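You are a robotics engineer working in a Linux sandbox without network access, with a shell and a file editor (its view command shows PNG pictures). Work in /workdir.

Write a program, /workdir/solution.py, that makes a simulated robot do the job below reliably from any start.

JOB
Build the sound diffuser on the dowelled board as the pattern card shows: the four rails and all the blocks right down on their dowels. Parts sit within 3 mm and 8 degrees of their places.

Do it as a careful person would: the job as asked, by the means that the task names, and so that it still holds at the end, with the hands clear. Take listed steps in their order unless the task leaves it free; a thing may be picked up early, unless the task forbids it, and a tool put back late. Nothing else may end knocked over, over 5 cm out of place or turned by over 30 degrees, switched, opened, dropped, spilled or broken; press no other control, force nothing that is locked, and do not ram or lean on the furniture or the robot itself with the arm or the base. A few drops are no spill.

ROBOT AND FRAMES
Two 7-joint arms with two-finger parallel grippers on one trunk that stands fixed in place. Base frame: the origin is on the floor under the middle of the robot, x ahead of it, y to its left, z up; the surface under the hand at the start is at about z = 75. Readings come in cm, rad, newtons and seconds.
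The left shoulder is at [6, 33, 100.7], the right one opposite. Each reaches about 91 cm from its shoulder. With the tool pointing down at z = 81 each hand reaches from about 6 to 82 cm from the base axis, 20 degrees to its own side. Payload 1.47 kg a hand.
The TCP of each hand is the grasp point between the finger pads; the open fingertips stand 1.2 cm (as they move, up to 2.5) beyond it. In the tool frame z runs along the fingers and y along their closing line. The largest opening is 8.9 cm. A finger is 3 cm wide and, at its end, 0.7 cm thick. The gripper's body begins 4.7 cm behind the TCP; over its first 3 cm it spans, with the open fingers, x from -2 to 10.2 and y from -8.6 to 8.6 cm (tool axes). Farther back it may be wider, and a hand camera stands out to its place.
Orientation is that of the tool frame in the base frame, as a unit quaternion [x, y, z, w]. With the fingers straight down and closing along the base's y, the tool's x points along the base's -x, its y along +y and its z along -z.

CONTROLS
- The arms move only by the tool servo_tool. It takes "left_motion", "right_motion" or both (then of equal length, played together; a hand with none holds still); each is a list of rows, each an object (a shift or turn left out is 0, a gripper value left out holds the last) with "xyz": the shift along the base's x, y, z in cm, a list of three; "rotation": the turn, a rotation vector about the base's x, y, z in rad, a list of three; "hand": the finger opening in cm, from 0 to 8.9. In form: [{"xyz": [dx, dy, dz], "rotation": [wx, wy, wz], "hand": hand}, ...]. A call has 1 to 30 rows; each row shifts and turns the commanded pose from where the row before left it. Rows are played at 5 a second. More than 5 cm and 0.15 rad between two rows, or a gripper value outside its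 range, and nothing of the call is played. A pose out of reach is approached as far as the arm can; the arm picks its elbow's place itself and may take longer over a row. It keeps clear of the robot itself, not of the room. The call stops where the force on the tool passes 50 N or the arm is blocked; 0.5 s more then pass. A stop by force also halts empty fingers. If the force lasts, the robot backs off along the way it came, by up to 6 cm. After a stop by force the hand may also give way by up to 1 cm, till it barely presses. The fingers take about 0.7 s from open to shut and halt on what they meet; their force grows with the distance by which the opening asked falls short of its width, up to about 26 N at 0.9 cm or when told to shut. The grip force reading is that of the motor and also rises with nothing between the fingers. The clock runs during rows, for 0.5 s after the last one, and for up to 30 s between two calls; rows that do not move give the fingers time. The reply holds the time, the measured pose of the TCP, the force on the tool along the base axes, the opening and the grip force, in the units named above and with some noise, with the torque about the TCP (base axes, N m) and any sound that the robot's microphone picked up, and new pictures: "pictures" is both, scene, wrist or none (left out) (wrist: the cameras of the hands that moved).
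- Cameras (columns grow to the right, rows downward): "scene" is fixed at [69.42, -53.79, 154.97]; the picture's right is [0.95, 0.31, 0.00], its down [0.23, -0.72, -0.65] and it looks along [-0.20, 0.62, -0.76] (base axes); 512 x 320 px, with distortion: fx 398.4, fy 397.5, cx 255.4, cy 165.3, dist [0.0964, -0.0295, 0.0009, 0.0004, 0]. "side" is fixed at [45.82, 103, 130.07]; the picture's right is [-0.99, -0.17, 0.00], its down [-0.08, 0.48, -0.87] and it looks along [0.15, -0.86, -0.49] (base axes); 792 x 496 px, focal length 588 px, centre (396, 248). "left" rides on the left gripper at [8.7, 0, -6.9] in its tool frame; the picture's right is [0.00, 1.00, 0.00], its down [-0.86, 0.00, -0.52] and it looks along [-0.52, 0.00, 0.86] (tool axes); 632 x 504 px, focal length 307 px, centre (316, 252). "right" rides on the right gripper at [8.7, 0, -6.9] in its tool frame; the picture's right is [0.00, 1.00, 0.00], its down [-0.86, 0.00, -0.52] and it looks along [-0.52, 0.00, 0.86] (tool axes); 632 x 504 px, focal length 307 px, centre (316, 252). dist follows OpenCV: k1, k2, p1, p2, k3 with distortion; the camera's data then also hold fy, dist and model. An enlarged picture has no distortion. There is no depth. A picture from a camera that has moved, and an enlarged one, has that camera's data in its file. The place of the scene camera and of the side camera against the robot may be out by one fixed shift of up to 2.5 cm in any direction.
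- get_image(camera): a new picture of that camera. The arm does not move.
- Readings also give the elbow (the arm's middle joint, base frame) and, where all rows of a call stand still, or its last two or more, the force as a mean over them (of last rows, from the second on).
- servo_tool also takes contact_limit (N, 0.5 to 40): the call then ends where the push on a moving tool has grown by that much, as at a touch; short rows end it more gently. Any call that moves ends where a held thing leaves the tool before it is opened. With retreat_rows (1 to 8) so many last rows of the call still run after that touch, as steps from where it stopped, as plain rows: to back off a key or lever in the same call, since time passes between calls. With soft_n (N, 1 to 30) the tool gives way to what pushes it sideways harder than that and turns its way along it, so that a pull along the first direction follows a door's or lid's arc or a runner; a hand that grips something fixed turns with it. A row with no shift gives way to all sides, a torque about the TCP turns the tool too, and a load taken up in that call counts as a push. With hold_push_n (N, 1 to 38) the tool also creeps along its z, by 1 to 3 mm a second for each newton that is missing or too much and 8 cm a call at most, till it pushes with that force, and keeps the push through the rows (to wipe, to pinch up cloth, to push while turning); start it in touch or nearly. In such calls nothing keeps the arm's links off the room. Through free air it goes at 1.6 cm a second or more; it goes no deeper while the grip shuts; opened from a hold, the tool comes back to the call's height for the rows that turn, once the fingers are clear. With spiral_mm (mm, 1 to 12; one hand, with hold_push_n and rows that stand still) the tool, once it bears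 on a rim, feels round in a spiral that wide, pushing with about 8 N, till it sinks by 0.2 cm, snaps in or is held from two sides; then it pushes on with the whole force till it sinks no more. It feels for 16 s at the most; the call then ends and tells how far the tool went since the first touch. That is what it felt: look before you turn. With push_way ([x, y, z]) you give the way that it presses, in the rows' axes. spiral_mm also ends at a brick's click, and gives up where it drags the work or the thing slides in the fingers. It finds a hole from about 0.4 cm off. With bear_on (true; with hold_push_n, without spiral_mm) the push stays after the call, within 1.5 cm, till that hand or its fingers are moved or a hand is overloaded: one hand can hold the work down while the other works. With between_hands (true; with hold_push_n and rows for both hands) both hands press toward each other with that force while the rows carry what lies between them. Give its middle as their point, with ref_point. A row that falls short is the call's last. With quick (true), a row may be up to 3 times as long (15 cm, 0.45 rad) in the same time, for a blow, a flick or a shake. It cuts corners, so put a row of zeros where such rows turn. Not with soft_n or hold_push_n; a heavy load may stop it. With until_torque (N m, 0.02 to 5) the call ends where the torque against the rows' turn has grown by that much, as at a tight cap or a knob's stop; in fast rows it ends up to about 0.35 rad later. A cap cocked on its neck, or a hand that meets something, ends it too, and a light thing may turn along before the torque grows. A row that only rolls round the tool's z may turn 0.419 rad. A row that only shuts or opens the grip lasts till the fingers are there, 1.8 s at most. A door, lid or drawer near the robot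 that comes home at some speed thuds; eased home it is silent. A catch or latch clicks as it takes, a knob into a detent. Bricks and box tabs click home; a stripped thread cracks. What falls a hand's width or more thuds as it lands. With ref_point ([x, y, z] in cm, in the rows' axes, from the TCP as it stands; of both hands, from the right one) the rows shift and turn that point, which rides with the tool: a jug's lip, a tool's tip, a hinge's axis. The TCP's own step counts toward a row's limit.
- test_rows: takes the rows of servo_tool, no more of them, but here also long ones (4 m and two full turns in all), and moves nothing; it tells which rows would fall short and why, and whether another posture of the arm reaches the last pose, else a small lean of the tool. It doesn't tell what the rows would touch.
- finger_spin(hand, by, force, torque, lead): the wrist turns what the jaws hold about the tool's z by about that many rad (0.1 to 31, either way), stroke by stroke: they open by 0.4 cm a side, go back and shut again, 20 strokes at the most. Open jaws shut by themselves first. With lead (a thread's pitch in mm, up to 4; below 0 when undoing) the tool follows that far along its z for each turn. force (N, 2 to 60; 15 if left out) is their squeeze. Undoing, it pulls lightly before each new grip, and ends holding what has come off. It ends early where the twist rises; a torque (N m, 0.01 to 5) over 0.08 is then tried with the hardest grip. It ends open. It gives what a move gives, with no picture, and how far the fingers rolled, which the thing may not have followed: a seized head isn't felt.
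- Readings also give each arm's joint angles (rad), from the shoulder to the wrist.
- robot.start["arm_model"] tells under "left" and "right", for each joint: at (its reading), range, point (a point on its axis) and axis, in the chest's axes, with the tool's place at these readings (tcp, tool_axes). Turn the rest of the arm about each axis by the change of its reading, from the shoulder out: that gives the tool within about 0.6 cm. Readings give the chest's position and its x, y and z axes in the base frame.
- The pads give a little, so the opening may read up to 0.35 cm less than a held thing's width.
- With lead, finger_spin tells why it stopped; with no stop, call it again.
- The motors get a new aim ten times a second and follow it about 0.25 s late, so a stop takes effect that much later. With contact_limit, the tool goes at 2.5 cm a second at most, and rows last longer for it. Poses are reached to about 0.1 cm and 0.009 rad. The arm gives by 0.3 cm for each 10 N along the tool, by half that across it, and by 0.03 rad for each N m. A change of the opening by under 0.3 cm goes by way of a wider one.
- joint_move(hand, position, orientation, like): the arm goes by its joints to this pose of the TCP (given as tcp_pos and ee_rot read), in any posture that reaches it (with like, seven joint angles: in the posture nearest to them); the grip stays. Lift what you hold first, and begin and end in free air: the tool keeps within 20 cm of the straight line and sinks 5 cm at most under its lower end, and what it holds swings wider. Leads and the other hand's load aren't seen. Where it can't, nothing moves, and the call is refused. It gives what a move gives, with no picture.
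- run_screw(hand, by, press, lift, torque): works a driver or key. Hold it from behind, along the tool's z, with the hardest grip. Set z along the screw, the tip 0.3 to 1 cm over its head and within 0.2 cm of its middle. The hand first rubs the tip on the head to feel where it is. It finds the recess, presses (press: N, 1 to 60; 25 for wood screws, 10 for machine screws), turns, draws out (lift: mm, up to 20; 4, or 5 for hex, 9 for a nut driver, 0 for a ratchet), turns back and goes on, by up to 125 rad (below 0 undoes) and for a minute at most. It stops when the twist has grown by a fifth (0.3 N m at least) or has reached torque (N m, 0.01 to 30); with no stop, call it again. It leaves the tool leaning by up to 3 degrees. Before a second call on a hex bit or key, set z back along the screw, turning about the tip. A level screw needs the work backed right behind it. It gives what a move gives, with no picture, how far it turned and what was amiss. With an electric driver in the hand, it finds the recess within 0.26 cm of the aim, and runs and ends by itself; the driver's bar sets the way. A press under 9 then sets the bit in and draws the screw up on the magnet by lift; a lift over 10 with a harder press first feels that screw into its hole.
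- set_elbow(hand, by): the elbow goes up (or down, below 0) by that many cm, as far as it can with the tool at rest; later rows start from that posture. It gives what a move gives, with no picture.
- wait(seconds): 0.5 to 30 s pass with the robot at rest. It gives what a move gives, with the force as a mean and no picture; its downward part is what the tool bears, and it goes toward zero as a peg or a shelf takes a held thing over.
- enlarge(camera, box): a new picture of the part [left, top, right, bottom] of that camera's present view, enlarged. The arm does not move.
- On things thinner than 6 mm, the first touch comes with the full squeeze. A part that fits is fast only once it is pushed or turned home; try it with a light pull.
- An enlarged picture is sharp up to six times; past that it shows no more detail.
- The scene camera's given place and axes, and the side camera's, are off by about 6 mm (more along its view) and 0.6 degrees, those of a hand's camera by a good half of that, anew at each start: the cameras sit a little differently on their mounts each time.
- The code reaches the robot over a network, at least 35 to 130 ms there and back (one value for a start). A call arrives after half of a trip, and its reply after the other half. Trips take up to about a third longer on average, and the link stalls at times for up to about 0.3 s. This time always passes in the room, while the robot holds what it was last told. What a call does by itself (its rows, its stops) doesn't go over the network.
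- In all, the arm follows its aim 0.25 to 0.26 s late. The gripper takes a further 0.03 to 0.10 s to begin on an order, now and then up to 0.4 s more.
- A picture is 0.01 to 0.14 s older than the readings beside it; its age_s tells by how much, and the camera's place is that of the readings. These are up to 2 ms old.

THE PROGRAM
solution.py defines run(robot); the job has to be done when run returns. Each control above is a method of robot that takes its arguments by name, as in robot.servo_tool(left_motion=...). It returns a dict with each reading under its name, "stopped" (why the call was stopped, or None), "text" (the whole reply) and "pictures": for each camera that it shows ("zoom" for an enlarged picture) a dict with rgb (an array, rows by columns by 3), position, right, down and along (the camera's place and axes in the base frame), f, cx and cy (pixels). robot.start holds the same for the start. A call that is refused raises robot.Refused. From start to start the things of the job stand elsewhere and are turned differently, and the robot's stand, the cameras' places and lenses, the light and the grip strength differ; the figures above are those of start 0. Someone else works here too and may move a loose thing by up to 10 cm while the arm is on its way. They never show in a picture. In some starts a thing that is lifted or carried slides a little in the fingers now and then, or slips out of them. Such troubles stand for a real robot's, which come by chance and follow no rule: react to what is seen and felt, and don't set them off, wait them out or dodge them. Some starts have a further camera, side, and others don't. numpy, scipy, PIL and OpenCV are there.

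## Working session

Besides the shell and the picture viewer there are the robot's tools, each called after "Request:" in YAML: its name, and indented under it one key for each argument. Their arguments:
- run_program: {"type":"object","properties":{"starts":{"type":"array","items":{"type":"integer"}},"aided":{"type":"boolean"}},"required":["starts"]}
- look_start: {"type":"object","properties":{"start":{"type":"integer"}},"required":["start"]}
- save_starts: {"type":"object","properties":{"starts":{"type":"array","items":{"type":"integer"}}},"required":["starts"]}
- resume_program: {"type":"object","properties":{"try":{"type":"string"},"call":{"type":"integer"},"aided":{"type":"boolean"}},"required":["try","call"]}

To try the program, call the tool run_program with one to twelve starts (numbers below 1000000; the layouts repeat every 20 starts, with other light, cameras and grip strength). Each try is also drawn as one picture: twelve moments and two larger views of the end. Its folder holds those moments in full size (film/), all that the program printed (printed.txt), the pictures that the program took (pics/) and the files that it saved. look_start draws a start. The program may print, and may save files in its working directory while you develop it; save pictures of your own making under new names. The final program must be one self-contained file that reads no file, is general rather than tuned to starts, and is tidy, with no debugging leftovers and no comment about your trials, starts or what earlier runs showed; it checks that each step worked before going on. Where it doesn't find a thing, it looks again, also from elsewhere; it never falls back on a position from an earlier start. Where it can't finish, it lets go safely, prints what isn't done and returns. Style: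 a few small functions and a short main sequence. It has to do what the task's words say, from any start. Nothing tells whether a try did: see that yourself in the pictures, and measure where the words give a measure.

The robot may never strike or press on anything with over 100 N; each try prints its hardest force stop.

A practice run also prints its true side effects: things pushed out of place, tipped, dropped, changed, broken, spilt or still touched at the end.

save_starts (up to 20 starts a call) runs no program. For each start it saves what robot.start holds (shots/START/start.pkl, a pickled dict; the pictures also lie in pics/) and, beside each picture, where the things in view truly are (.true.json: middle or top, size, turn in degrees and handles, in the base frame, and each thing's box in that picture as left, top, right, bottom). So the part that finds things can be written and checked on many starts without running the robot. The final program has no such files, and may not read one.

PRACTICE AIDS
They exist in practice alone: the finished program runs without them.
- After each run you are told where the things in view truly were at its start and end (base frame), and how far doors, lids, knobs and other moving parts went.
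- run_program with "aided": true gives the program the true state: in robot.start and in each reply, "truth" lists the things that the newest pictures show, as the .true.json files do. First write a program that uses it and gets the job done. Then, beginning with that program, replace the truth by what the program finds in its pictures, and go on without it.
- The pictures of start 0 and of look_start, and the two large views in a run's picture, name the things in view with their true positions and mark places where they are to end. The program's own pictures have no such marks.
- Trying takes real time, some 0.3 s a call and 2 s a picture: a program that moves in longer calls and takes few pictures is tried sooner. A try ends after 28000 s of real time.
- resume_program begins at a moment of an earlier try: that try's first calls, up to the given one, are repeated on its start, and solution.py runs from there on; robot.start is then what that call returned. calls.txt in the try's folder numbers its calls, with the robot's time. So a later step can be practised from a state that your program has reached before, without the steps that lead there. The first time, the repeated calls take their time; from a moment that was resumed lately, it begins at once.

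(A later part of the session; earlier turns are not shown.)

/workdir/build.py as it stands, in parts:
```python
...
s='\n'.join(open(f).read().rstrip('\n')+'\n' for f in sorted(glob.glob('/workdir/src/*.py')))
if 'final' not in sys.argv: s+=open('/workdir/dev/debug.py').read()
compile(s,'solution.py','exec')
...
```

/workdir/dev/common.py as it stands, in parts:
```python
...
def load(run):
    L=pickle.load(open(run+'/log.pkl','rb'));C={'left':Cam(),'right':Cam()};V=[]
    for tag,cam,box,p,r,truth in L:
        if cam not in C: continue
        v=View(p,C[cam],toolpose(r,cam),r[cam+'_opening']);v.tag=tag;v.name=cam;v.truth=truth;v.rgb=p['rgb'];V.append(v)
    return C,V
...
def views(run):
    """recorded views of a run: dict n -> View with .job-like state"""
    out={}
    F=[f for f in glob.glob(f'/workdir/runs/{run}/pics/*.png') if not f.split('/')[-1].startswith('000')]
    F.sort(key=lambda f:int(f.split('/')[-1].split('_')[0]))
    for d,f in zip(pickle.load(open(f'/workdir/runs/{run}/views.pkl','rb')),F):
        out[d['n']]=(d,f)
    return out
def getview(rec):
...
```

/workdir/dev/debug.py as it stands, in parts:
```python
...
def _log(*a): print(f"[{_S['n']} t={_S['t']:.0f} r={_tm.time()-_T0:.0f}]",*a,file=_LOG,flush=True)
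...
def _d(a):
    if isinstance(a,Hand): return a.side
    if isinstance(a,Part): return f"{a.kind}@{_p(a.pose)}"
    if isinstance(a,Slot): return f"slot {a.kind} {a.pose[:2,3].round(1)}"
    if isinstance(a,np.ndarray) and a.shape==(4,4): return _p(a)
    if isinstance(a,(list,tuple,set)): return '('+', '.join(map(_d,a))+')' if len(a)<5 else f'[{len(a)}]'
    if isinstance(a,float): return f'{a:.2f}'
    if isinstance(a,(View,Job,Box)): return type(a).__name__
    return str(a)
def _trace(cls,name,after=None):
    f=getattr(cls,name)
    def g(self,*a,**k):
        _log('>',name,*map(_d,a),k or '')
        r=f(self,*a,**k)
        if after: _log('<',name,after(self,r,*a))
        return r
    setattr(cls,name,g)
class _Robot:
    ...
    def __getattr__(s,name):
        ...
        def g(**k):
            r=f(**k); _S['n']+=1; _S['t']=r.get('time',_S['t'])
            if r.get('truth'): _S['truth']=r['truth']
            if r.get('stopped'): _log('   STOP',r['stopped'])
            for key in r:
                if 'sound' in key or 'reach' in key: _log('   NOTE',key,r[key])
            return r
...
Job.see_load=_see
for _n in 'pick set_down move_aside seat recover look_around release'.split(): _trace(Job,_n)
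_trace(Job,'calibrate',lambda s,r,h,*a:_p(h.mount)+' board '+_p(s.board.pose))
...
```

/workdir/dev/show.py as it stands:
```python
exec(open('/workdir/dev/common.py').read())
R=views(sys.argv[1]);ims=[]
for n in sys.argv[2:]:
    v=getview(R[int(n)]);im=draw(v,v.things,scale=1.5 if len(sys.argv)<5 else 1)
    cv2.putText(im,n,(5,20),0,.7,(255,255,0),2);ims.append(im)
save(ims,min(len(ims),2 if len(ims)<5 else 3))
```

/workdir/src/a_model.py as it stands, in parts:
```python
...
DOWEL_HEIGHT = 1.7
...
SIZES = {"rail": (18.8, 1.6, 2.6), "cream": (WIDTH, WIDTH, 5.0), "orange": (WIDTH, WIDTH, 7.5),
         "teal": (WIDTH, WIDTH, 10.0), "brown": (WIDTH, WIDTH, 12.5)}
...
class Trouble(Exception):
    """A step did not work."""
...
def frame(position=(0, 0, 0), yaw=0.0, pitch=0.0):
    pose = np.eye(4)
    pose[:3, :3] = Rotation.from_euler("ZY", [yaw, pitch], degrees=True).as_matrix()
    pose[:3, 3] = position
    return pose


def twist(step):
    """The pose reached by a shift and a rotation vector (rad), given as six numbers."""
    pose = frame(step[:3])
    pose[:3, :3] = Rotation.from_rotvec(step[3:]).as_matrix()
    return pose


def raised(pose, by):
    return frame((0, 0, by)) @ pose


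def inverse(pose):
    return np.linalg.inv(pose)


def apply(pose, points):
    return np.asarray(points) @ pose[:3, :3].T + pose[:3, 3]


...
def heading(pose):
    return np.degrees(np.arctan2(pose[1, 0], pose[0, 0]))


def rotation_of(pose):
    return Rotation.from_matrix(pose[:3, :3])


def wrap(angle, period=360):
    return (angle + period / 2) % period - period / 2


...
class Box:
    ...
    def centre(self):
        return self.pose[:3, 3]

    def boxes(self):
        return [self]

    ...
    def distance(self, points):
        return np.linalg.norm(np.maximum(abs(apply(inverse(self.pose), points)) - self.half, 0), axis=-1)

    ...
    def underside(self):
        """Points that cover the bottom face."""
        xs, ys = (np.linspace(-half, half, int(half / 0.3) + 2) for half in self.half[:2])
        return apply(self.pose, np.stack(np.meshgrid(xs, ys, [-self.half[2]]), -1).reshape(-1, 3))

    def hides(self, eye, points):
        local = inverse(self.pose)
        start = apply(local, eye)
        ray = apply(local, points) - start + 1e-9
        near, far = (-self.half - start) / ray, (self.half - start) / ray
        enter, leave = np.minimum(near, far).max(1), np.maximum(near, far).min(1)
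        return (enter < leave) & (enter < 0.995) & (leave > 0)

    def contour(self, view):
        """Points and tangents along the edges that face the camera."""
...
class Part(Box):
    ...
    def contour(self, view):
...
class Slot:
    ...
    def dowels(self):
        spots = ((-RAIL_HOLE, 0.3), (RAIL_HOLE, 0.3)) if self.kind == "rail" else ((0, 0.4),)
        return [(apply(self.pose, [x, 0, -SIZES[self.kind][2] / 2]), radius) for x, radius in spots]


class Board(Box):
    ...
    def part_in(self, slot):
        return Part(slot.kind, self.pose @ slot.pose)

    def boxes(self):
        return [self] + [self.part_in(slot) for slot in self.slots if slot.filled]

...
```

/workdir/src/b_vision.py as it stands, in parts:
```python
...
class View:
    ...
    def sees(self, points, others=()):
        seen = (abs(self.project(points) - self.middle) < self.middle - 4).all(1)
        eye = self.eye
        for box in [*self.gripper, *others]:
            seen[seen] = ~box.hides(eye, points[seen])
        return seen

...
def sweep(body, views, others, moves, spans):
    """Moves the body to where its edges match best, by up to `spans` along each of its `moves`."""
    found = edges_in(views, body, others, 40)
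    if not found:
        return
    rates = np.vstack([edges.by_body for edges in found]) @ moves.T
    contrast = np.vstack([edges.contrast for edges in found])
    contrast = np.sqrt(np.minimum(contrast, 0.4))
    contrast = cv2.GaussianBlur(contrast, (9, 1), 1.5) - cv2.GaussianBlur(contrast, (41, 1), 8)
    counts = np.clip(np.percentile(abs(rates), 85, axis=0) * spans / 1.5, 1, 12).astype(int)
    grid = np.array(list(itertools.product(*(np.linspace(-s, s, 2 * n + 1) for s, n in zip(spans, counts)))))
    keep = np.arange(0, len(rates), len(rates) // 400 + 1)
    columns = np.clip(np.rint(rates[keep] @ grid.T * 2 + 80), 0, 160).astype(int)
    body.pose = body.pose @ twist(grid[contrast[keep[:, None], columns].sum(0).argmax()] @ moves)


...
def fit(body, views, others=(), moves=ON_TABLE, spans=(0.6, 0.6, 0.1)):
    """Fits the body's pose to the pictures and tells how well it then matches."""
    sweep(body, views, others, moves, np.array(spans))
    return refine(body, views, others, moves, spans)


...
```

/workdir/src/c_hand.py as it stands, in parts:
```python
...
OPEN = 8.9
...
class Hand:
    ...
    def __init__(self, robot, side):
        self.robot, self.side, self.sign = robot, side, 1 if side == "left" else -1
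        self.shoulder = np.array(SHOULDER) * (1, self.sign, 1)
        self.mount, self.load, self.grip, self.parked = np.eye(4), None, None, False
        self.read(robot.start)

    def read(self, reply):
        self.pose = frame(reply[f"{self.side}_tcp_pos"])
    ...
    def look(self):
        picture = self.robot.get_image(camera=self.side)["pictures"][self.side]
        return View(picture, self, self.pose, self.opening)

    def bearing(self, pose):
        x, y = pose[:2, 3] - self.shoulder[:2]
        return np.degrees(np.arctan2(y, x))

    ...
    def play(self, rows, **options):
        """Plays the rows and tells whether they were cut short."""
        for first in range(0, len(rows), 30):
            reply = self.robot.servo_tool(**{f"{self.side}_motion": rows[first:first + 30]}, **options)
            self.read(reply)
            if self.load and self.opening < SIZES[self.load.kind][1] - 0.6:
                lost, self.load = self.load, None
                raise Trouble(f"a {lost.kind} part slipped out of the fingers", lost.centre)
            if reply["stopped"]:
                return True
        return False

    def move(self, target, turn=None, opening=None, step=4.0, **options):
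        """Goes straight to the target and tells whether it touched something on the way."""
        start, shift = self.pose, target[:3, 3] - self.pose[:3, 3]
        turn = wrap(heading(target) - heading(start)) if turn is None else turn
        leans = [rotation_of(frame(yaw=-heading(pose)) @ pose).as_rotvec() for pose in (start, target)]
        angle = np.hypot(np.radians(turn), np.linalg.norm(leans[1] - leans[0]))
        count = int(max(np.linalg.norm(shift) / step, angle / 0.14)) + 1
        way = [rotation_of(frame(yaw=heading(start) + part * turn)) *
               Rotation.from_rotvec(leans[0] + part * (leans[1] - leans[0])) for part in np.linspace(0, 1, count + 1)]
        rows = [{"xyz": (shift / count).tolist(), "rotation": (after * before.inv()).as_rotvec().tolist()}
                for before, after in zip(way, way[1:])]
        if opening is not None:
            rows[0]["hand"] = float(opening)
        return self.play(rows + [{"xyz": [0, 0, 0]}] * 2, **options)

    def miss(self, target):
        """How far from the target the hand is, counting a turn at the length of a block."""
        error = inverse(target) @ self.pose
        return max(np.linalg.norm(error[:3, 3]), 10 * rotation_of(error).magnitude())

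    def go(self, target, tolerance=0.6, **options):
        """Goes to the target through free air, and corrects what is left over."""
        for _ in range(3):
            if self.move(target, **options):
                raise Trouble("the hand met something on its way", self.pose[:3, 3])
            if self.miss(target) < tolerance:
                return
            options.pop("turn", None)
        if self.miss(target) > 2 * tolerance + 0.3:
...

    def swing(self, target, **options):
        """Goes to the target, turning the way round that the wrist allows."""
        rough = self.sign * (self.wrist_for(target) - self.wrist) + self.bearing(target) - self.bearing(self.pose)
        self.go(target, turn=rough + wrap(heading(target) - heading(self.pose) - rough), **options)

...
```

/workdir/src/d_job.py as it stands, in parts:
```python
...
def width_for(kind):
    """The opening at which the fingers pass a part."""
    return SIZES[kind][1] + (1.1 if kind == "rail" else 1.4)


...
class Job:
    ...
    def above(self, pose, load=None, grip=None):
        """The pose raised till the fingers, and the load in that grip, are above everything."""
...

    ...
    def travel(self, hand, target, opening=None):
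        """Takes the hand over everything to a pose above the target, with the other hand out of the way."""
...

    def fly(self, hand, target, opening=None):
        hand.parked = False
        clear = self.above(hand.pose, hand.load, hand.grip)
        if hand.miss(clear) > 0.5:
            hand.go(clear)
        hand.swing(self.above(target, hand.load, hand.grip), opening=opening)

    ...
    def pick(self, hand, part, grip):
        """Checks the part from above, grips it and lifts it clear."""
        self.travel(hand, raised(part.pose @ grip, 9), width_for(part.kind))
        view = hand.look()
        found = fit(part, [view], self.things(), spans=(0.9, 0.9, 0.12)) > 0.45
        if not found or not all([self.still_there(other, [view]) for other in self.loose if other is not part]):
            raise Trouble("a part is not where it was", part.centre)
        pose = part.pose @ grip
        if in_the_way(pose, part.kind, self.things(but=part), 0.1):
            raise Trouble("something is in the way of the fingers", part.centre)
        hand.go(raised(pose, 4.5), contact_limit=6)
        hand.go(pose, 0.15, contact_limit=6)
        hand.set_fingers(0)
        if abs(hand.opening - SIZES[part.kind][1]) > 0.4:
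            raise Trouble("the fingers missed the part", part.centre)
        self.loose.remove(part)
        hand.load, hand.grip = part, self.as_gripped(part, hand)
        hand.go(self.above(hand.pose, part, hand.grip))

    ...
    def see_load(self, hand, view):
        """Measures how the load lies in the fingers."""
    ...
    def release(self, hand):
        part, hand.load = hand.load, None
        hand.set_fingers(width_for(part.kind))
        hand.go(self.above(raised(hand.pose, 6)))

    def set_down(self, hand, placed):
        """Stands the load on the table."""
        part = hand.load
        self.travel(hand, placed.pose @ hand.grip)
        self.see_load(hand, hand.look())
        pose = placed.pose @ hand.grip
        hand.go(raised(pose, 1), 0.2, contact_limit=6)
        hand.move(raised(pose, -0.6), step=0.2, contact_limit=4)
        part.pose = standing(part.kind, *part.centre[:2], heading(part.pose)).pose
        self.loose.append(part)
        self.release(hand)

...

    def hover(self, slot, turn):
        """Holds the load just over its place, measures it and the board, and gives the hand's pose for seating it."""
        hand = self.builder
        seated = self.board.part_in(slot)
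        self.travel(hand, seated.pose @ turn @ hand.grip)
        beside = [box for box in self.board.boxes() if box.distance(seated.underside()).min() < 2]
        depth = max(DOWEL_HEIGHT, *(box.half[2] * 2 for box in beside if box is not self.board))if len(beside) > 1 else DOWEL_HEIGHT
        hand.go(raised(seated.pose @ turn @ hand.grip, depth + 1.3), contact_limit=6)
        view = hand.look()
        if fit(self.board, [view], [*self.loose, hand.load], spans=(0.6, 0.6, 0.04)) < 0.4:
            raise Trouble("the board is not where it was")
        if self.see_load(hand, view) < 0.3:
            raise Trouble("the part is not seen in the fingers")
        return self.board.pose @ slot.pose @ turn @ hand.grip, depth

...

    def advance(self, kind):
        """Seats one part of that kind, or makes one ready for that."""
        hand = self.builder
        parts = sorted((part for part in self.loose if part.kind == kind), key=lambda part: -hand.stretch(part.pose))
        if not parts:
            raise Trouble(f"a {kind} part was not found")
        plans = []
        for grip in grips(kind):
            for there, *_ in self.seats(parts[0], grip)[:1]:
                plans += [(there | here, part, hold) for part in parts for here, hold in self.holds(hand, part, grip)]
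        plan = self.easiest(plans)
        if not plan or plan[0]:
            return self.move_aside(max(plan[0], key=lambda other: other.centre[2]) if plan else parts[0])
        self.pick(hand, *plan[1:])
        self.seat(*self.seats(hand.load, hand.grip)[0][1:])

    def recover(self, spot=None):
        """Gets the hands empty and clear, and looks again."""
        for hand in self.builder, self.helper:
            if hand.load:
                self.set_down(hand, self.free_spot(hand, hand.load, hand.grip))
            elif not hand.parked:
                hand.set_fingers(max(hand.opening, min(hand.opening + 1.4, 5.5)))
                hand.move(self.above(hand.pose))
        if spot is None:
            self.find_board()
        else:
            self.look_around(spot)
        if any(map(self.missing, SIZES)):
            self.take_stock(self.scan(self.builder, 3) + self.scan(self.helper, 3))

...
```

```bash
cd /workdir; cat > dev/ed.py <<'E'
def sub(f,old,new,count=1):
    p='/workdir/'+f;s=open(p).read()
    assert s.count(old)>=1,('not found',f,old[:70])
    assert count!=1 or s.count(old)==1,('many',f,old[:70])
    open(p,'w').write(s.replace(old,new))
def between(f,a,b,new):
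    p='/workdir/'+f;s=open(p).read()
    i=s.index(a);j=s.index(b,i+1) if b else len(s)
    open(p,'w').write(s[:i]+new+s[j:])
E
python3 - <<'E'
exec(open('/workdir/dev/ed.py').read())
sub('src/a_model.py','return (enter < leave) & (enter < 0.995) & (leave > 0)','return (enter < leave) & (leave > 0) & (leave < 1)')
sub('src/b_vision.py','''    body.pose = body.pose @ twist(grid[contrast[keep[:, None], columns].sum(0).argmax()] @ moves)''',
'''    score = contrast[keep[:, None], columns].mean(0) - 0.01 * np.linalg.norm(grid / spans, axis=1)
    body.pose = body.pose @ twist(grid[score.argmax()] @ moves)''')
sub('src/c_hand.py','''        self.read(robot.start)
''','''        self.read(robot.start)
        self.aim = self.pose
''')
between('src/c_hand.py','    def move(','    def swing','''    def move(self, target, turn=None, opening=None, step=4.0, **options):
        """Goes straight to the target and tells whether it touched something on the way."""
        start, shift = self.aim, target[:3, 3] - self.aim[:3, 3]
        turn = wrap(heading(target) - heading(start)) if turn is None else turn
        leans = [rotation_of(frame(yaw=-heading(pose)) @ pose).as_rotvec() for pose in (start, target)]
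        angle = np.hypot(np.radians(turn), np.linalg.norm(leans[1] - leans[0]))
        count = int(max(np.linalg.norm(shift) / step, angle / 0.14)) + 1
        way = [rotation_of(frame(yaw=heading(start) + part * turn)) *
               Rotation.from_rotvec(leans[0] + part * (leans[1] - leans[0])) for part in np.linspace(0, 1, count + 1)]
        rows = [{"xyz": (shift / count).tolist(), "rotation": (after * before.inv()).as_rotvec().tolist()}
                for before, after in zip(way, way[1:])]
        if opening is not None:
            rows[0]["hand"] = float(opening)
        stopped = self.play(rows + [{"xyz": [0, 0, 0]}], **options)
        self.aim = (self.pose if stopped and angle > 0.01 else target).copy()
        self.aim[:3, 3] = self.pose[:3, 3] if stopped else (self.pose + target)[:3, 3] / 2
        self.check_load()
        return stopped

    def go(self, target, **options):
        """Goes to the target through free air."""
        if self.move(target, **options):
            raise Trouble("the hand met something on its way", self.pose[:3, 3])
        error = inverse(target) @ self.pose
        if np.linalg.norm(error[:3, 3]) > 0.8 or rotation_of(error).magnitude() > 0.05:
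            raise Trouble("the arm did not get where it should", target[:3, 3])

''')
between('src/c_hand.py','            if self.load and self.opening','            if reply["stopped"]','')
sub('src/c_hand.py','''    def move(''','''    def check_load(self):
        if self.load and self.opening < SIZES[self.load.kind][1] - 0.6:
            lost, self.load = self.load, None
            raise Trouble(f"a {lost.kind} part slipped out of the fingers", lost.centre)

    def move(''')
sub('src/c_hand.py','''self.bearing(self.pose)
        self.go(target, turn=rough + wrap(heading(target) - heading(self.pose) - rough), **options)''','''self.bearing(self.aim)
        self.go(target, turn=rough + wrap(heading(target) - heading(self.aim) - rough), **options)''')
f='src/d_job.py'
sub(f,'''        clear = self.above(hand.pose, hand.load, hand.grip)
        if hand.miss(clear) > 0.5:
''','''        clear = self.above(hand.aim, hand.load, hand.grip)
        if clear[2, 3] > hand.aim[2, 3] + 0.5:
''')
sub(f,'self.travel(hand, raised(part.pose @ grip, 9), width_for(part.kind))','self.travel(hand, raised(part.pose @ grip, 9), OPEN)')
sub(f,'''        hand.go(raised(pose, 4.5), contact_limit=6)
        hand.go(pose, 0.15, contact_limit=6)
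''','''        hand.go(raised(pose, 4.5), opening=width_for(part.kind), contact_limit=6)
        hand.go(pose, contact_limit=6)
''')
sub(f,'hand.go(self.above(hand.pose, part, hand.grip))','hand.go(self.above(hand.aim, part, hand.grip))')
sub(f,'hand.go(self.above(raised(hand.pose, 6)))','hand.go(self.above(raised(hand.aim, 6)))')
sub(f,'hand.go(raised(pose, 1), 0.2, contact_limit=6)','hand.go(raised(pose, 1), contact_limit=6)')
sub(f,'hand.move(self.above(hand.pose))','hand.move(self.above(hand.aim))')
between(f,'    def hover(','    def advance','''    def entry(self, slot):
        """How far above its seat a part first comes among its neighbours or onto its dowels."""
        foot = self.board.part_in(slot).underside()
        return max([DOWEL_HEIGHT] + [2 * part.half[2] for part in self.board.boxes()[1:] if part.distance(foot).min() < 1])

    def line_up(self, slot, turn):
        """Holds the load just over its place, measures it and the board, and gives the hand's pose at the seat."""
        hand = self.builder
        hand.go(raised(self.board.pose @ slot.pose @ turn @ hand.grip, self.entry(slot) + 1.3), contact_limit=6)
        view = hand.look()
        if fit(self.board, [view], [*self.loose, hand.load], spans=(0.6, 0.6, 0.04)) < 0.4:
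            raise Trouble("the board is not where it was")
        if self.see_load(hand, view) < 0.3:
            raise Trouble("the part is not seen in the fingers")
        return self.board.pose @ slot.pose @ turn @ hand.grip

    def lower(self, pose, entry):
        """Lowers the load gently, keeping its foot in line, and tells whether it came right down."""
        hand = self.builder
        foot = apply(inverse(hand.grip), (0, 0, -hand.load.half[2]))
        hand.go(raised(pose, entry + 0.8))
        for height in entry + 0.4, *np.linspace(entry + 0.4, -0.5, int(entry / 3) + 2)[1:]:
            target = raised(pose, height)
            target[:2, 3] += (pose - hand.pose)[:2, :3] @ foot
            if hand.move(target, step=0.25, contact_limit=5):
                break
        return hand.pose[2, 3] < pose[2, 3] + 0.4

    def seat(self, slot, turn):
        """Puts the load onto its dowels, and lets go once it is right down."""
        hand = self.builder
        self.travel(hand, self.board.pose @ slot.pose @ turn @ hand.grip)
        for _ in range(4):
            pose = self.line_up(slot, turn)
            if self.lower(pose, self.entry(slot)):
                slot.filled = True
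                return self.release(hand)
            hand.move(raised(pose, self.entry(slot) + 1.3), step=1)
        raise Trouble(f"a {slot.kind} part does not go onto its dowels")

''')
sub('dev/debug.py',"for _n in 'pick","_trace(Job,'lower',lambda s,r,pose,e:f'{r} high {s.builder.pose[2,3]-pose[2,3]:.2f} entry {e}')\nfor _n in 'pick")
sub('dev/debug.py',"_log('   STOP',r['stopped'])","_log('   STOP',r['stopped'].replace('the force on the tool changed by as much as was asked; the commanded pose now lies on the row\\'s line, as far along as the tool got','touch'))")
sub('dev/debug.py',"    if isinstance(a,float)","    if isinstance(a,np.ndarray) and a.ndim==2: return ''\n    if isinstance(a,float)")
E
python3 build.py; python3 dev/show.py 006_start0 88 135 249 279;  grep -n "TROUBLE\|fit\|STOP\|take_stock" runs/006_start13/log.txt | cut -c1-250 | tail -32
```

```text
1008 lines
44:[31 t=89 r=110]    fit rail 0.99 [45.44 -6.15 76.3 ] [9.3 0.  0. ] moved [-0.02 -0.01  0.  ] [0. 0. 0.]
52:[39 t=113 r=132]    fit board 0.96 [52.12  9.32 75.9 ] [1.1 0.  0. ] moved [0.01 0.04 0.  ] [0. 0. 0.]
57:[43 t=119 r=137]    STOP stopped in row 5 (left hand): the force on the tool changed by as much as was asked; the commanded pose now lies on the row's line, as far along as the tool got
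64:[48 t=128 r=147]    fit board 0.96 [52.1   9.34 75.9 ] [1. 0. 0.] moved [-0.01  0.02  0.  ] [-0.1  0.   0. ]
69:[52 t=135 r=154]    STOP stopped in row 12 (left hand): the force on the tool changed by as much as was asked; the commanded pose now lies on the row's line, as far along as the tool got
78:[57 t=148 r=165]    fit teal 0.72 [ 54.36 -18.77  80.  ] [-20.3   0.    0. ] moved [ 0.19 -0.9   0.  ] [0.2 0.  0. ]
87:[65 t=168 r=185]    STOP stopped in row 8 (right hand): the force on the tool changed by as much as was asked; the commanded pose now lies on the row's line, as far along as the tool got
95:[70 t=180 r=195]    fit rail 1.00 [ 51.78 -11.53  76.3 ] [2. 0. 0.] moved [-0.07 -0.08  0.  ] [0. 0. 0.]
103:[77 t=201 r=215]    fit board 0.97 [52.16  9.32 75.9 ] [1. 0. 0.] moved [ 0.06 -0.02  0.  ] [-0.  0.  0.]
109:[82 t=209 r=222]    STOP stopped in row 3 (left hand): the force on the tool changed by as much as was asked; the commanded pose now lies on the row's line, as far along as the tool got
116:[87 t=218 r=233]    fit board 0.98 [52.12  9.3  75.9 ] [1. 0. 0.] moved [-0.04 -0.02  0.  ] [-0.  0.  0.]
122:[92 t=226 r=242]    STOP stopped in row 8 (left hand): the force on the tool changed by as much as was asked; the commanded pose now lies on the row's line, as far along as the tool got
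131:[96 t=232 r=248]    fit teal 0.65 [54.42 31.8  80.  ] [-8.4  0.   0. ] moved [ 0.09 -0.9   0.  ] [-0.1  0.   0. ]
133:[98 t=237 r=252]    STOP stopped in row 2 (left hand): the force on the tool changed by as much as was asked; the commanded pose now lies on the row's line, as far along as the tool got
135:[98 t=237 r=252] !!! TROUBLE the hand met something on its way [54.42 31.85 87.06]
145:[106 t=250 r=265] > take_stock (View, View, View) 
146:[106 t=250 r=267] < take_stock orange[46.3 34.5] orange[ 45.3 -17.4] brown[ 62.5 -17.2] orange[ 45.6 -29.3] cream[ 35.  -18.5] cream[39.7 45.3] rail[51.6 23.3] cream[37.4 26.3] cream[ 36.5 -28. ] orange[50.7 41.1] teal[54.4 31.8] brown[61.9 33.3]
152:[108 t=256 r=274]    fit teal 0.46 [54.29 30.91 80.  ] [-9.5  0.   0. ] moved [ 0.  -0.9  0. ] [-1.1  0.   0. ]
154:[110 t=261 r=278]    STOP stopped in row 2 (left hand): the force on the tool changed by as much as was asked; the commanded pose now lies on the row's line, as far along as the tool got
156:[110 t=261 r=278] !!! TROUBLE the hand met something on its way [54.3  31.   87.19]
166:[118 t=274 r=292] > take_stock (View, View, View) 
167:[118 t=274 r=294] < take_stock orange[46.3 34.5] orange[ 45.3 -17.4] brown[ 62.5 -17.2] orange[ 45.6 -29.3] cream[ 35.  -18.5] cream[39.7 45.3] rail[51.7 23.2] cream[37.5 26.3] cream[ 36.5 -28. ] orange[50.7 41.1] teal[54.3 30.9] brown[61.9 33.3]
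173:[120 t=279 r=300]    fit teal 0.24 [53.98 30.05 80.  ] [-10.5   0.    0. ] moved [-0.16 -0.9   0.  ] [-0.9  0.   0. ]
174:[120 t=279 r=300] !!! TROUBLE a part is not where it was [53.98 30.05 80.  ]
184:[128 t=292 r=313] > take_stock (View, View, View) 
185:[128 t=292 r=314] < take_stock orange[46.3 34.5] orange[ 45.3 -17.4] brown[ 62.5 -17.2] orange[ 45.6 -29.3] cream[ 35.  -18.5] cream[39.7 45.3] rail[51.7 23.2] cream[37.5 26.3] cream[ 36.5 -28. ] orange[50.7 41.1] teal[54.  30.1] brown[61.9 33.3]
190:[130 t=300 r=322]    fit teal 0.19 [53.   29.96 80.  ] [-13.5   0.    0. ] moved [-0.96 -0.27  0.  ] [-3.1  0.   0. ]
191:[130 t=300 r=322] !!! TROUBLE a part is not where it was [53.   29.96 80.  ]
201:[138 t=311 r=335] > take_stock (View, View, View) 
202:[138 t=311 r=337] < take_stock orange[46.3 34.5] orange[ 45.3 -17.4] brown[ 62.5 -17.2] orange[ 45.6 -29.3] cream[ 35.  -18.5] cream[39.7 45.3] rail[51.6 23.2] cream[37.4 26.3] cream[ 36.5 -28. ] orange[50.7 41.1] teal[53. 30.] brown[61.9 33.3] b
207:[140 t=320 r=345]    fit teal 0.19 [52.05 29.89 80.  ] [-11.6   0.    0. ] moved [-0.9  -0.29  0.  ] [2. 0. 0.]
208:[140 t=320 r=345] !!! TROUBLE a part is not where it was [52.05 29.89 80.  ]
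```

View /workdir/pics/a.png

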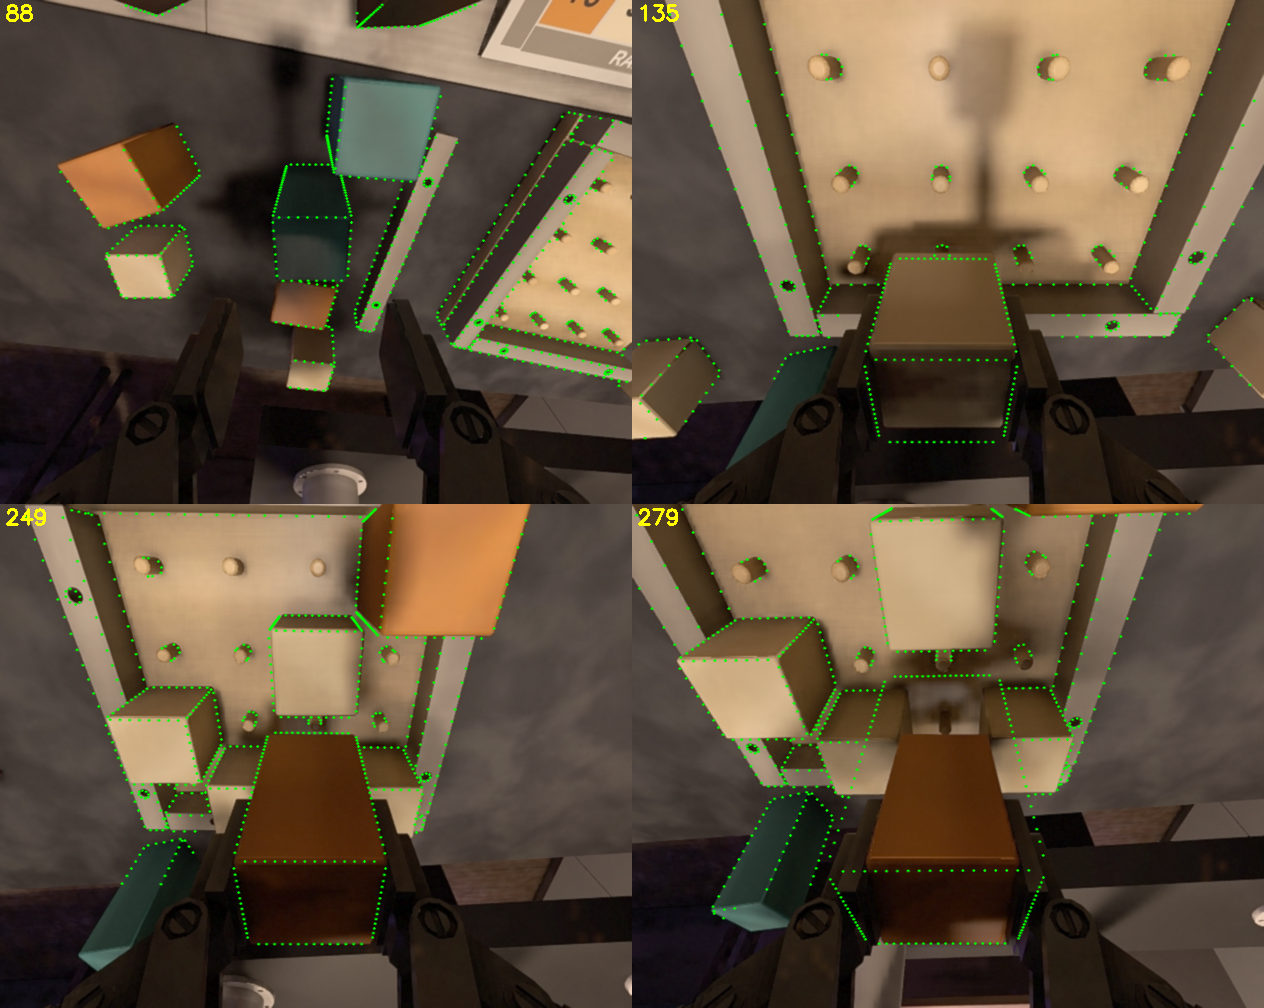

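```bash
cd /workdir; sed -n '175,206p' runs/006_start0/log.txt | cut -c1-200; cat > dev/t4.py <<'E'
exec(open('/workdir/dev/common.py').read())
R=views('006_start0');v=getview(R[88])
p=[p for p in v.loose if p.kind=='orange' and p.centre[1]>50][0]
P,T=p.contour(v);print(len(P),v.sees(P).sum(),[(b.kind,b.hides(v.eye,P).sum()) for o in v.things for b in o.boxes() if b.hides(v.eye,P).any()],[b.hides(v.eye,P).sum() for b in v.gripper])
E
python3 dev/t4.py
```

```text
[127 t=290 r=317]   move l [ 45.95 -17.17  92.  ] [7.1 0.  0. ] err [-0.05  0.08 -0.07] [-0.01  0.23  0.13] F [-0.2  0.1  0.5] [-0.01 -0.03 -0.01] o 5.49 q7 -102 -121 st 59 
[128 t=290 r=318]   look left
[128 t=290 r=318]    fit cream 1.00 [ 45.84 -17.22  77.5 ] [6.5 0.  0. ] moved [-0.12 -0.03  0.  ] [-0.6  0.   0. ]
[129 t=295 r=322]   move l [ 45.84 -17.22  83.5 ] [6.5 0.  0. ] err [-0.01  0.01  0.18] [ 0.12 -0.11 -0.03] F [ 0.2 -0.8 -0.4] [ 0.   -0.04 -0.03] o 5.49 q7 -100 -122 st 57 6
[130 t=298 r=325]   move l [ 45.84 -17.22  79.  ] [6.5 0.  0. ] err [ 0.08 -0.04 -0.06] [ 0.12 -0.11 -0.03] F [-0.2  0.5 -0.1] [ 0.06  0.   -0.01] o 5.49 q7 -98 -122 st 57 6
[132 t=301 r=329]   move l [ 45.91 -17.26  92.95] [ 6.4 -0.1  0.1] err [-0.04 -0.03 -0.15] [-0. -0.  0.] F [ 0.1 -0.1 -0.7] [ 0.03 -0.01  0.  ] o 4.15 q7 -103 -122 st 59 
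[132 t=301 r=329] > seat slot cream [-6.5  2.2] [0. 0. 0.] [180.   0.   0.] 
[133 t=307 r=335]   move l [49.59 20.82 92.95] [174.1  -0.1   0. ] err [ 0.06 -0.02  0.12] [ 0.11  0.1  -0.29] F [-0.8 -0.1  0.3] [ 0.01 -0.01  0.03] o 4.15 q7 9 10 st 41 
[134 t=311 r=340]   move l [49.59 20.82 84.65] [174.1  -0.1   0. ] err [ 0.02 -0.1   0.01] [-0.    0.11 -0.29] F [-0.2 -0.8 -1. ] [-0.04  0.   -0.04] o 4.15 q7 15 10 st 39 6
[135 t=311 r=341]   look left
[135 t=311 r=341]    fit board 0.78 [55.83 18.   75.9 ] [-6.  0.  0.] moved [-0.03 -0.    0.  ] [-0.1  0.   0. ]
[135 t=311 r=342]    load 1.00 in hand [ 0.01 -0.   -1.96] [ 0.   1.5 -0.1] was [-0.07  0.   -1.45] [ 0.   0.1 -0. ]
[136 t=312 r=344]   move l [49.69 20.81 84.26] [174.   -1.5   0.1] err [ 0.   -0.   -0.01] [ 0.21 -0.22  0.3 ] F [-0.1  0.2 -0.5] [ 0.04 -0.02  0.04] o 4.15 q7 17 10 st 39 
[137 t=314 r=345]   move l [49.69 20.81 84.26] [174.   -1.5   0.1] err [ 0.    0.05 -0.03] [-0.13 -0.09 -0.03] F [-0.1  0.3 -0.4] [ 0.03  0.01 -0.04] o 4.15 q7 16 10 st 39 
[138 t=315 r=346]   move l [49.69 20.81 84.26] [174.   -1.5   0.1] err [-0.01  0.08  0.06] [-0.13 -0.09 -0.03] F [-0.2  0.  -0.7] [-0.01 -0.01  0.01] o 4.15 q7 16 10 st 39 
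[139 t=317 r=349]    STOP stopped in row 9 (left hand): the force on the tool changed by as much as was asked; the commanded pose now lies on the row's line, as far along as the tool got
[139 t=317 r=349]   move l [49.69 20.81 82.51] [174.   -1.5   0.1] err [ 0.   -0.03  0.12] [ 0.34  0.23 -0.05] F [-0.2  0.   0.6] [0.02 0.03 0.02] o 4.15 q7 19 10 st 39 5
[140 t=319 r=350]   move l [49.69 20.78 85.16] [173.9  -1.7  -0.3] err [ 0.04 -0.02  0.01] [-0.01 -0.11 -0.  ] F [ 0.6  0.7 -0.5] [ 0.01  0.   -0.04] o 4.15 q7 16 10 st 40 
[141 t=320 r=353]   move l [49.73 20.76 93.47] [173.9  -1.6  -0.3] err [-0.05 -0.02 -0.01] [0.01 0.11 0.  ] F [ 0.9  0.1 -0.1] [-0.01  0.02  0.  ] o 4.15 q7 10 10 st 42 
[142 t=322 r=354]   move l [49.69 20.81 93.46] [174.   -1.5   0.1] err [ 0.06  0.08 -0.05] [-0.13  0.02 -0.04] F [ 0.3 -0.4 -0.2] [-0.02  0.02  0.  ] o 4.15 q7 9 10 st 42 
[143 t=326 r=358]   move l [49.69 20.81 85.16] [174.   -1.5   0.1] err [-0.09 -0.04  0.05] [-0.13  0.02 -0.04] F [-0.1  0.  -1. ] [-0.02  0.02  0.02] o 4.15 q7 15 10 st 39 6
[144 t=326 r=360]   look left
[144 t=326 r=360]    fit board 0.78 [55.84 18.01 75.9 ] [-6.  0.  0.] moved [0.01 0.01 0.  ] [0. 0. 0.]
[144 t=326 r=360]    load 0.99 in hand [-0.02  0.   -1.95] [ 0.1  1.5 -0. ] was [ 0.01 -0.   -1.96] [ 0.   1.5 -0.1]
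[145 t=328 r=362]   move l [49.67 20.83 84.25] [174.   -1.5   0. ] err [-0.01 -0.01 -0.01] [ 0.28  0.22 -0.05] F [ 0.7  0.8 -0.7] [ 0.02 -0.01  0.  ] o 4.15 q7 17 10 st 39 
[146 t=329 r=364]   move l [49.67 20.83 84.25] [174.   -1.5   0. ] err [0.04 0.01 0.03] [ 0.02 -0.46 -0.04] F [ 0.2  0.2 -0.7] [ 0.01 -0.01  0.  ] o 4.15 q7 16 10 st 39 
[147 t=330 r=366]   move l [49.67 20.83 84.25] [174.   -1.5   0. ] err [0.05 0.01 0.03] [-0.19  0.01 -0.04] F [ 0.1  0.1 -0.9] [0.   0.01 0.01] o 4.15 q7 16 10 st 39 
[148 t=332 r=368]   move l [49.67 20.83 82.5 ] [174.   -1.5   0. ] err [-0.02 -0.01  0.04] [0.17 0.11 0.3 ] F [1.5 2.5 0.7] [ 0.03 -0.03  0.01] o 4.15 q7 18 10 st 39 5
[149 t=335 r=371]    STOP stopped in row 8 (left hand): the force on the tool changed by as much as was asked; the commanded pose now lies on the row's line, as far along as the tool got
[149 t=335 r=371]   move l [49.67 20.83 80.75] [174.   -1.5   0. ] err [-0.04  0.    0.43] [0.17 0.11 0.19] F [-0.2  0.3  0.4] [-0.02 -0.01  0.01] o 4.15 q7 20 10 st 39 5
[149 t=335 r=371] > release left 
[151 t=337 r=373]   move l [49.63 20.83 92.  ] [174.2  -1.6  -0.1] err [-0.06 -0.06 -0.01] [-0.  0. -0.] F [0.7 0.  0.4] [-0.02 -0.02 -0.01] o 5.5 q7 10 10 st 42 
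41 41 [] [np.int64(0), np.int64(0), np.int64(0), np.int64(0), np.int64(0), np.int64(0), np.int64(0), np.int64(0), np.int64(0)]
```

```bash
cd /workdir; cat >> dev/t4.py <<'E'
print(p.pose,apply(inverse(p.pose),v.eye));print(apply(inverse(p.pose),P).round(1))
E
python3 dev/t4.py; sed -n '/def contour(self, view):/,/in_base(points/p' src/a_model.py | head -22
```

```text
41 41 [] [np.int64(0), np.int64(0), np.int64(0), np.int64(0), np.int64(0), np.int64(0), np.int64(0), np.int64(0), np.int64(0)]
[[ 0.896 -0.444  0.    58.916]
 [ 0.444  0.896  0.    56.261]
 [ 0.     0.     1.    78.75 ]
 [ 0.     0.     0.     1.   ]] [  2.406 -12.894  20.731]
[[-1.7 -2.1 -3.7]
 [-1.1 -2.1 -3.7]
 [-0.6 -2.1 -3.7]
 [ 0.  -2.1 -3.7]
 [ 0.6 -2.1 -3.7]
 [ 1.1 -2.1 -3.7]
 [ 1.7 -2.1 -3.7]
 [-1.7 -2.   3.7]
 [-1.1 -2.   3.7]
 [-0.6 -2.   3.7]
 [ 0.  -2.   3.7]
 [ 0.6 -2.   3.7]
 [ 1.1 -2.   3.7]
 [ 1.7 -2.   3.7]
 [-1.7  2.   3.7]
 [-1.1  2.   3.7]
 [-0.6  2.   3.7]
 [ 0.   2.   3.7]
 [ 0.6  2.   3.7]
 [ 1.1  2.   3.7]
 [ 1.7  2.   3.7]
 [-2.1 -1.7  3.7]
 [-2.1 -1.1  3.7]
 [-2.1 -0.6  3.7]
 [-2.1 -0.   3.7]
 [-2.1  0.6  3.7]
 [-2.1  1.1  3.7]
 [-2.1  1.7  3.7]
 [-2.1 -2.  -3.4]
 [-2.1 -2.  -2.8]
 [-2.1 -2.  -2.3]
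 [-2.1 -2.  -1.7]
 [-2.1 -2.  -1.1]
 [-2.1 -2.  -0.6]
 [-2.1 -2.   0. ]
 [-2.1 -2.   0.6]
 [-2.1 -2.   1.1]
 [-2.1 -2.   1.7]
 [-2.1 -2.   2.3]
 [-2.1 -2.   2.8]
 [-2.1 -2.   3.4]]
    def contour(self, view):
        """Points and tangents along the edges that face the camera."""
        eye = apply(inverse(self.pose), view.eye)
        reach = np.linalg.norm(eye)
        points, tangents = [], []
        for a, sb, sc in itertools.product(range(3), (-1, 1), (-1, 1)):
            along, nb, nc = np.roll(np.eye(3), -a, 0) * [[1], [sb], [sc]]
            corner = (nb + nc) * self.half
            facing = np.array([(eye - corner) @ nb, (eye - corner) @ nc])
            widths = facing * 2 * abs(np.array([nc, nb]) @ self.half) * view.f / reach ** 2
            if facing.max() <= 0 or ((widths > 0) & (widths < 2.5)).any():
                continue
            out = unit(nb + nc) if facing.min() > 0 else unit(abs(facing[1]) * nb + abs(facing[0]) * nc)
            count = int(np.clip(2 * self.half[a] * view.f / reach / 7, 3, 24))
            steps = np.linspace(-1, 1, count) * (self.half[a] - 0.35)
            points.append(corner + self.rounding * (out - nb - nc) + np.outer(steps, along))
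            tangents.append(np.tile(along, (count, 1)))
        return self.in_base(points, tangents)
    def contour(self, view):
        points, tangents = super().contour(view)
        if self.kind == "rail" and apply(inverse(self.pose), view.eye)[2] > self.half[2]:
            holes = [ring([x, 0, self.half[2]], 0.33, np.arange(8) * np.pi / 4) for x in (-RAIL_HOLE, RAIL_HOLE)]
```

Request:
run_program:
  starts: [0,13,3,2]

```text
start 0: the program ran to its end; ended at 744 s after 376 calls; force stops 0; side effects: none; picture: runs/009_start0/film.png
truly, at the start (base frame, cm): dowelled board middle [55.8, 18.0, 76.7], turned -96.0 degrees; edge rail middle [55.0, 36.6, 76.3], turned -3.0 degrees; edge rail middle [56.8, 32.8, 76.3], turned 0.0 degrees; edge rail middle [55.7, 4.0, 76.3], turned -1.0 degrees; edge rail middle [60.1, -2.0, 76.3], turned -7.0 degrees; short diffuser block middle [50.7, 56.8, 77.5], turned -81.0 degrees; short diffuser block middle [41.0, 41.9, 77.5], turned -90.0 degrees; short diffuser block middle [40.3, -0.3, 77.5], turned -112.0 degrees; short diffuser block middle [45.9, -17.2, 77.5], turned -83.0 degrees; middle diffuser block middle [58.9, 56.3, 78.8], turned -64.0 degrees; middle diffuser block middle [52.0, 44.2, 78.8], turned -93.0 degrees; middle diffuser block middle [49.8, -8.0, 78.8], turned -81.0 degrees; middle diffuser block middle [53.7, -19.8, 78.8], turned -124.0 degrees; long diffuser block middle [64.7, 42.2, 80.0], turned -85.0 degrees; long diffuser block middle [58.1, 44.5, 80.0], turned -81.0 degrees; long diffuser block middle [57.9, -9.1, 80.0], turned -89.0 degrees
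truly, at the end (base frame, cm): dowelled board middle [55.7, 18.0, 76.7], turned -96.0 degrees; edge rail middle [55.6, 8.5, 78.1], turned -6.0 degrees; edge rail middle [65.3, 17.9, 78.1], turned -96.0 degrees; edge rail middle [55.9, 27.6, 78.1], turned 174.0 degrees; edge rail middle [46.2, 18.2, 78.1], turned 84.0 degrees; short diffuser block middle [49.5, 20.9, 79.3], turned -96.0 degrees; short diffuser block middle [48.6, 12.3, 79.3], turned 85.0 degrees; short diffuser block middle [57.6, 15.7, 79.3], turned 174.0 degrees; short diffuser block middle [54.3, 24.7, 79.3], turned -6.0 degrees; middle diffuser block middle [61.5, 11.0, 80.5], turned 84.0 degrees; middle diffuser block middle [52.0, 44.2, 78.8], turned -93.0 degrees; middle diffuser block middle [55.1, -2.6, 77.1], turned -122.0 degrees; middle diffuser block middle [53.7, -19.8, 78.8], turned -124.0 degrees; long diffuser block middle [64.7, 42.2, 80.0], turned -85.0 degrees; long diffuser block middle [38.7, 31.5, 80.0], turned -81.0 degrees; long diffuser block middle [57.5, -10.4, 80.0], turned -62.0 degrees
a cream part does not go onto its dowels
a cream part does not go onto its dowels
a cream part does not go onto its dowels
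a orange part does not go onto its dowels
a orange part slipped out of the fingers
Not done: a orange part slipped out of the fingers

start 13: the program ran to its end; ended at 281 s after 118 calls; force stops 0; side effects: none; picture: runs/009_start13/film.png
truly, at the start (base frame, cm): dowelled board middle [52.1, 9.3, 76.7], turned -89.0 degrees; edge rail middle [51.9, 26.7, 76.3], turned 0.0 degrees; edge rail middle [51.6, 23.2, 76.3], turned 1.0 degrees; edge rail middle [45.4, -6.2, 76.3], turned 9.0 degrees; edge rail middle [51.8, -11.5, 76.3], turned 2.0 degrees; short diffuser block middle [39.7, 45.3, 77.5], turned -84.0 degrees; short diffuser block middle [37.4, 26.3, 77.5], turned -71.0 degrees; short diffuser block middle [35.0, -18.5, 77.5], turned -123.0 degrees; short diffuser block middle [36.5, -28.0, 77.5], turned -109.0 degrees; middle diffuser block middle [50.7, 41.1, 78.8], turned -89.0 degrees; middle diffuser block middle [46.3, 34.5, 78.8], turned -90.0 degrees; middle diffuser block middle [45.4, -17.4, 78.8], turned -88.0 degrees; middle diffuser block middle [45.6, -29.2, 78.8], turned -52.0 degrees; long diffuser block middle [57.2, 40.4, 80.0], turned -71.0 degrees; long diffuser block middle [54.4, 32.7, 80.0], turned -99.0 degrees; long diffuser block middle [54.6, -18.0, 80.0], turned 70.0 degrees
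truly, at the end (base frame, cm): dowelled board middle [52.1, 9.3, 76.7], turned -89.0 degrees; edge rail middle [51.9, 26.7, 76.3], turned 0.0 degrees; edge rail middle [51.6, 23.2, 76.3], turned 1.0 degrees; edge rail middle [51.2, 18.8, 78.1], turned -179.0 degrees; edge rail middle [42.7, 8.3, 78.1], turned -89.0 degrees; short diffuser block middle [39.7, 45.3, 77.5], turned -84.0 degrees; short diffuser block middle [37.4, 26.3, 77.5], turned -71.0 degrees; short diffuser block middle [35.0, -18.5, 77.5], turned -123.0 degrees; short diffuser block middle [36.5, -28.0, 77.5], turned -109.0 degrees; middle diffuser block middle [50.7, 41.1, 78.8], turned -89.0 degrees; middle diffuser block middle [46.3, 34.5, 78.8], turned -90.0 degrees; middle diffuser block middle [45.4, -17.4, 78.8], turned -88.0 degrees; middle diffuser block middle [45.6, -29.2, 78.8], turned -52.0 degrees; long diffuser block middle [57.2, 40.4, 80.0], turned -71.0 degrees; long diffuser block middle [33.5, 4.8, 80.0], turned -99.0 degrees; long diffuser block middle [33.8, -5.7, 80.0], turned 70.0 degrees
no hand gets at a rail part
no hand gets at a rail part
no hand gets at a rail part
no hand gets at a rail part
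no hand gets at a rail part
Not done: no hand gets at a rail part

start 3: the program ran to its end; ended at 340 s after 173 calls; force stops 0; side effects: none; picture: runs/009_start3/film.png
truly, at the start (base frame, cm): dowelled board middle [54.9, 24.7, 76.7], turned -88.0 degrees; edge rail middle [56.9, 42.4, 76.3], turned 5.0 degrees; edge rail middle [56.8, 37.8, 76.3], turned 0.0 degrees; edge rail middle [62.9, 9.2, 76.3], turned 3.0 degrees; edge rail middle [59.4, 3.9, 76.3], turned 3.0 degrees; short diffuser block middle [41.2, 55.8, 77.5], turned -71.0 degrees; short diffuser block middle [41.8, 45.3, 77.5], turned -64.0 degrees; short diffuser block middle [42.5, 0.0, 77.5], turned -65.0 degrees; short diffuser block middle [43.5, -13.4, 77.5], turned -78.0 degrees; middle diffuser block middle [50.2, 58.2, 78.8], turned -59.0 degrees; middle diffuser block middle [39.7, 36.9, 78.8], turned -87.0 degrees; middle diffuser block middle [53.8, -3.2, 78.8], turned -95.0 degrees; middle diffuser block middle [51.5, -12.5, 78.8], turned -62.0 degrees; long diffuser block middle [58.4, 56.0, 80.0], turned -82.0 degrees; long diffuser block middle [64.5, 49.5, 80.0], turned -79.0 degrees; long diffuser block middle [60.6, -3.9, 80.0], turned -92.0 degrees
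truly, at the end (base frame, cm): dowelled board middle [54.9, 24.7, 76.7], turned -87.0 degrees; edge rail middle [53.6, 34.1, 78.1], turned -177.0 degrees; edge rail middle [56.8, 37.8, 76.3], turned 0.0 degrees; edge rail middle [45.5, 23.4, 78.1], turned 93.0 degrees; edge rail middle [64.3, 26.0, 78.1], turned 93.0 degrees; short diffuser block middle [41.2, 55.8, 77.5], turned -71.0 degrees; short diffuser block middle [41.8, 45.3, 77.5], turned -64.0 degrees; short diffuser block middle [42.5, 0.0, 77.5], turned -65.0 degrees; short diffuser block middle [43.5, -13.4, 77.5], turned -78.0 degrees; middle diffuser block middle [50.2, 58.2, 78.8], turned -59.0 degrees; middle diffuser block middle [39.7, 36.9, 78.8], turned -87.0 degrees; middle diffuser block middle [53.8, -3.2, 78.8], turned -95.0 degrees; middle diffuser block middle [51.5, -12.5, 78.8], turned -62.0 degrees; long diffuser block middle [58.4, 56.0, 80.0], turned -82.0 degrees; long diffuser block middle [64.5, 49.5, 80.0], turned -79.0 degrees; long diffuser block middle [51.4, 47.2, 80.0], turned -92.0 degrees
a rail part does not go onto its dowels
no hand gets at a rail part
no hand gets at a rail part
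no hand gets at a rail part
no hand gets at a rail part
Not done: no hand gets at a rail part

start 2: the program ran to its end; ended at 240 s after 108 calls; force stops 0; side effects: diffuser teal is still touched; picture: runs/009_start2/film.png
truly, at the start (base frame, cm): dowelled board middle [53.6, 8.5, 76.7], turned -86.0 degrees; edge rail middle [56.1, 27.7, 76.3], turned 1.0 degrees; edge rail middle [54.8, 23.6, 76.3], turned -2.0 degrees; edge rail middle [58.9, -6.9, 76.3], turned 0.0 degrees; edge rail middle [61.6, -10.9, 76.3], turned -1.0 degrees; short diffuser block middle [40.0, 43.3, 77.5], turned -109.0 degrees; short diffuser block middle [41.4, 31.9, 77.5], turned -67.0 degrees; short diffuser block middle [45.7, -17.2, 77.5], turned -110.0 degrees; short diffuser block middle [56.9, -36.3, 77.5], turned 134.0 degrees; middle diffuser block middle [50.5, 41.2, 78.8], turned -77.0 degrees; middle diffuser block middle [49.6, 33.1, 78.8], turned -92.0 degrees; middle diffuser block middle [40.9, -9.6, 78.8], turned -93.0 degrees; middle diffuser block middle [53.2, -24.3, 78.8], turned -50.0 degrees; long diffuser block middle [58.0, 46.0, 80.0], turned -103.0 degrees; long diffuser block middle [58.0, 33.7, 80.0], turned -93.0 degrees; long diffuser block middle [58.3, -17.0, 80.0], turned -104.0 degrees
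truly, at the end (base frame, cm): dowelled board middle [53.6, 8.5, 76.7], turned -86.0 degrees; edge rail middle [52.2, 17.9, 78.1], turned 3.0 degrees; edge rail middle [63.0, 9.9, 78.1], turned -86.0 degrees; edge rail middle [44.1, 7.1, 78.1], turned -86.0 degrees; edge rail middle [61.6, -10.9, 76.3], turned -1.0 degrees; short diffuser block middle [40.0, 43.3, 77.5], turned -109.0 degrees; short diffuser block middle [41.4, 31.9, 77.5], turned -67.0 degrees; short diffuser block middle [45.7, -17.2, 77.5], turned -110.0 degrees; short diffuser block middle [56.9, -36.3, 77.5], turned 134.0 degrees; middle diffuser block middle [50.5, 41.2, 78.8], turned -77.0 degrees; middle diffuser block middle [49.6, 33.1, 78.8], turned -92.0 degrees; middle diffuser block middle [40.9, -9.6, 78.8], turned -93.0 degrees; middle diffuser block middle [53.2, -24.3, 78.8], turned -50.0 degrees; long diffuser block middle [58.0, 46.0, 80.0], turned -103.0 degrees; long diffuser block middle [38.2, 23.5, 80.0], turned -94.0 degrees; long diffuser block middle [28.2, -50.0, 103.7], turned -180.0 degrees
the arm did not get where it should
Not done: the arm did not get where it should
```

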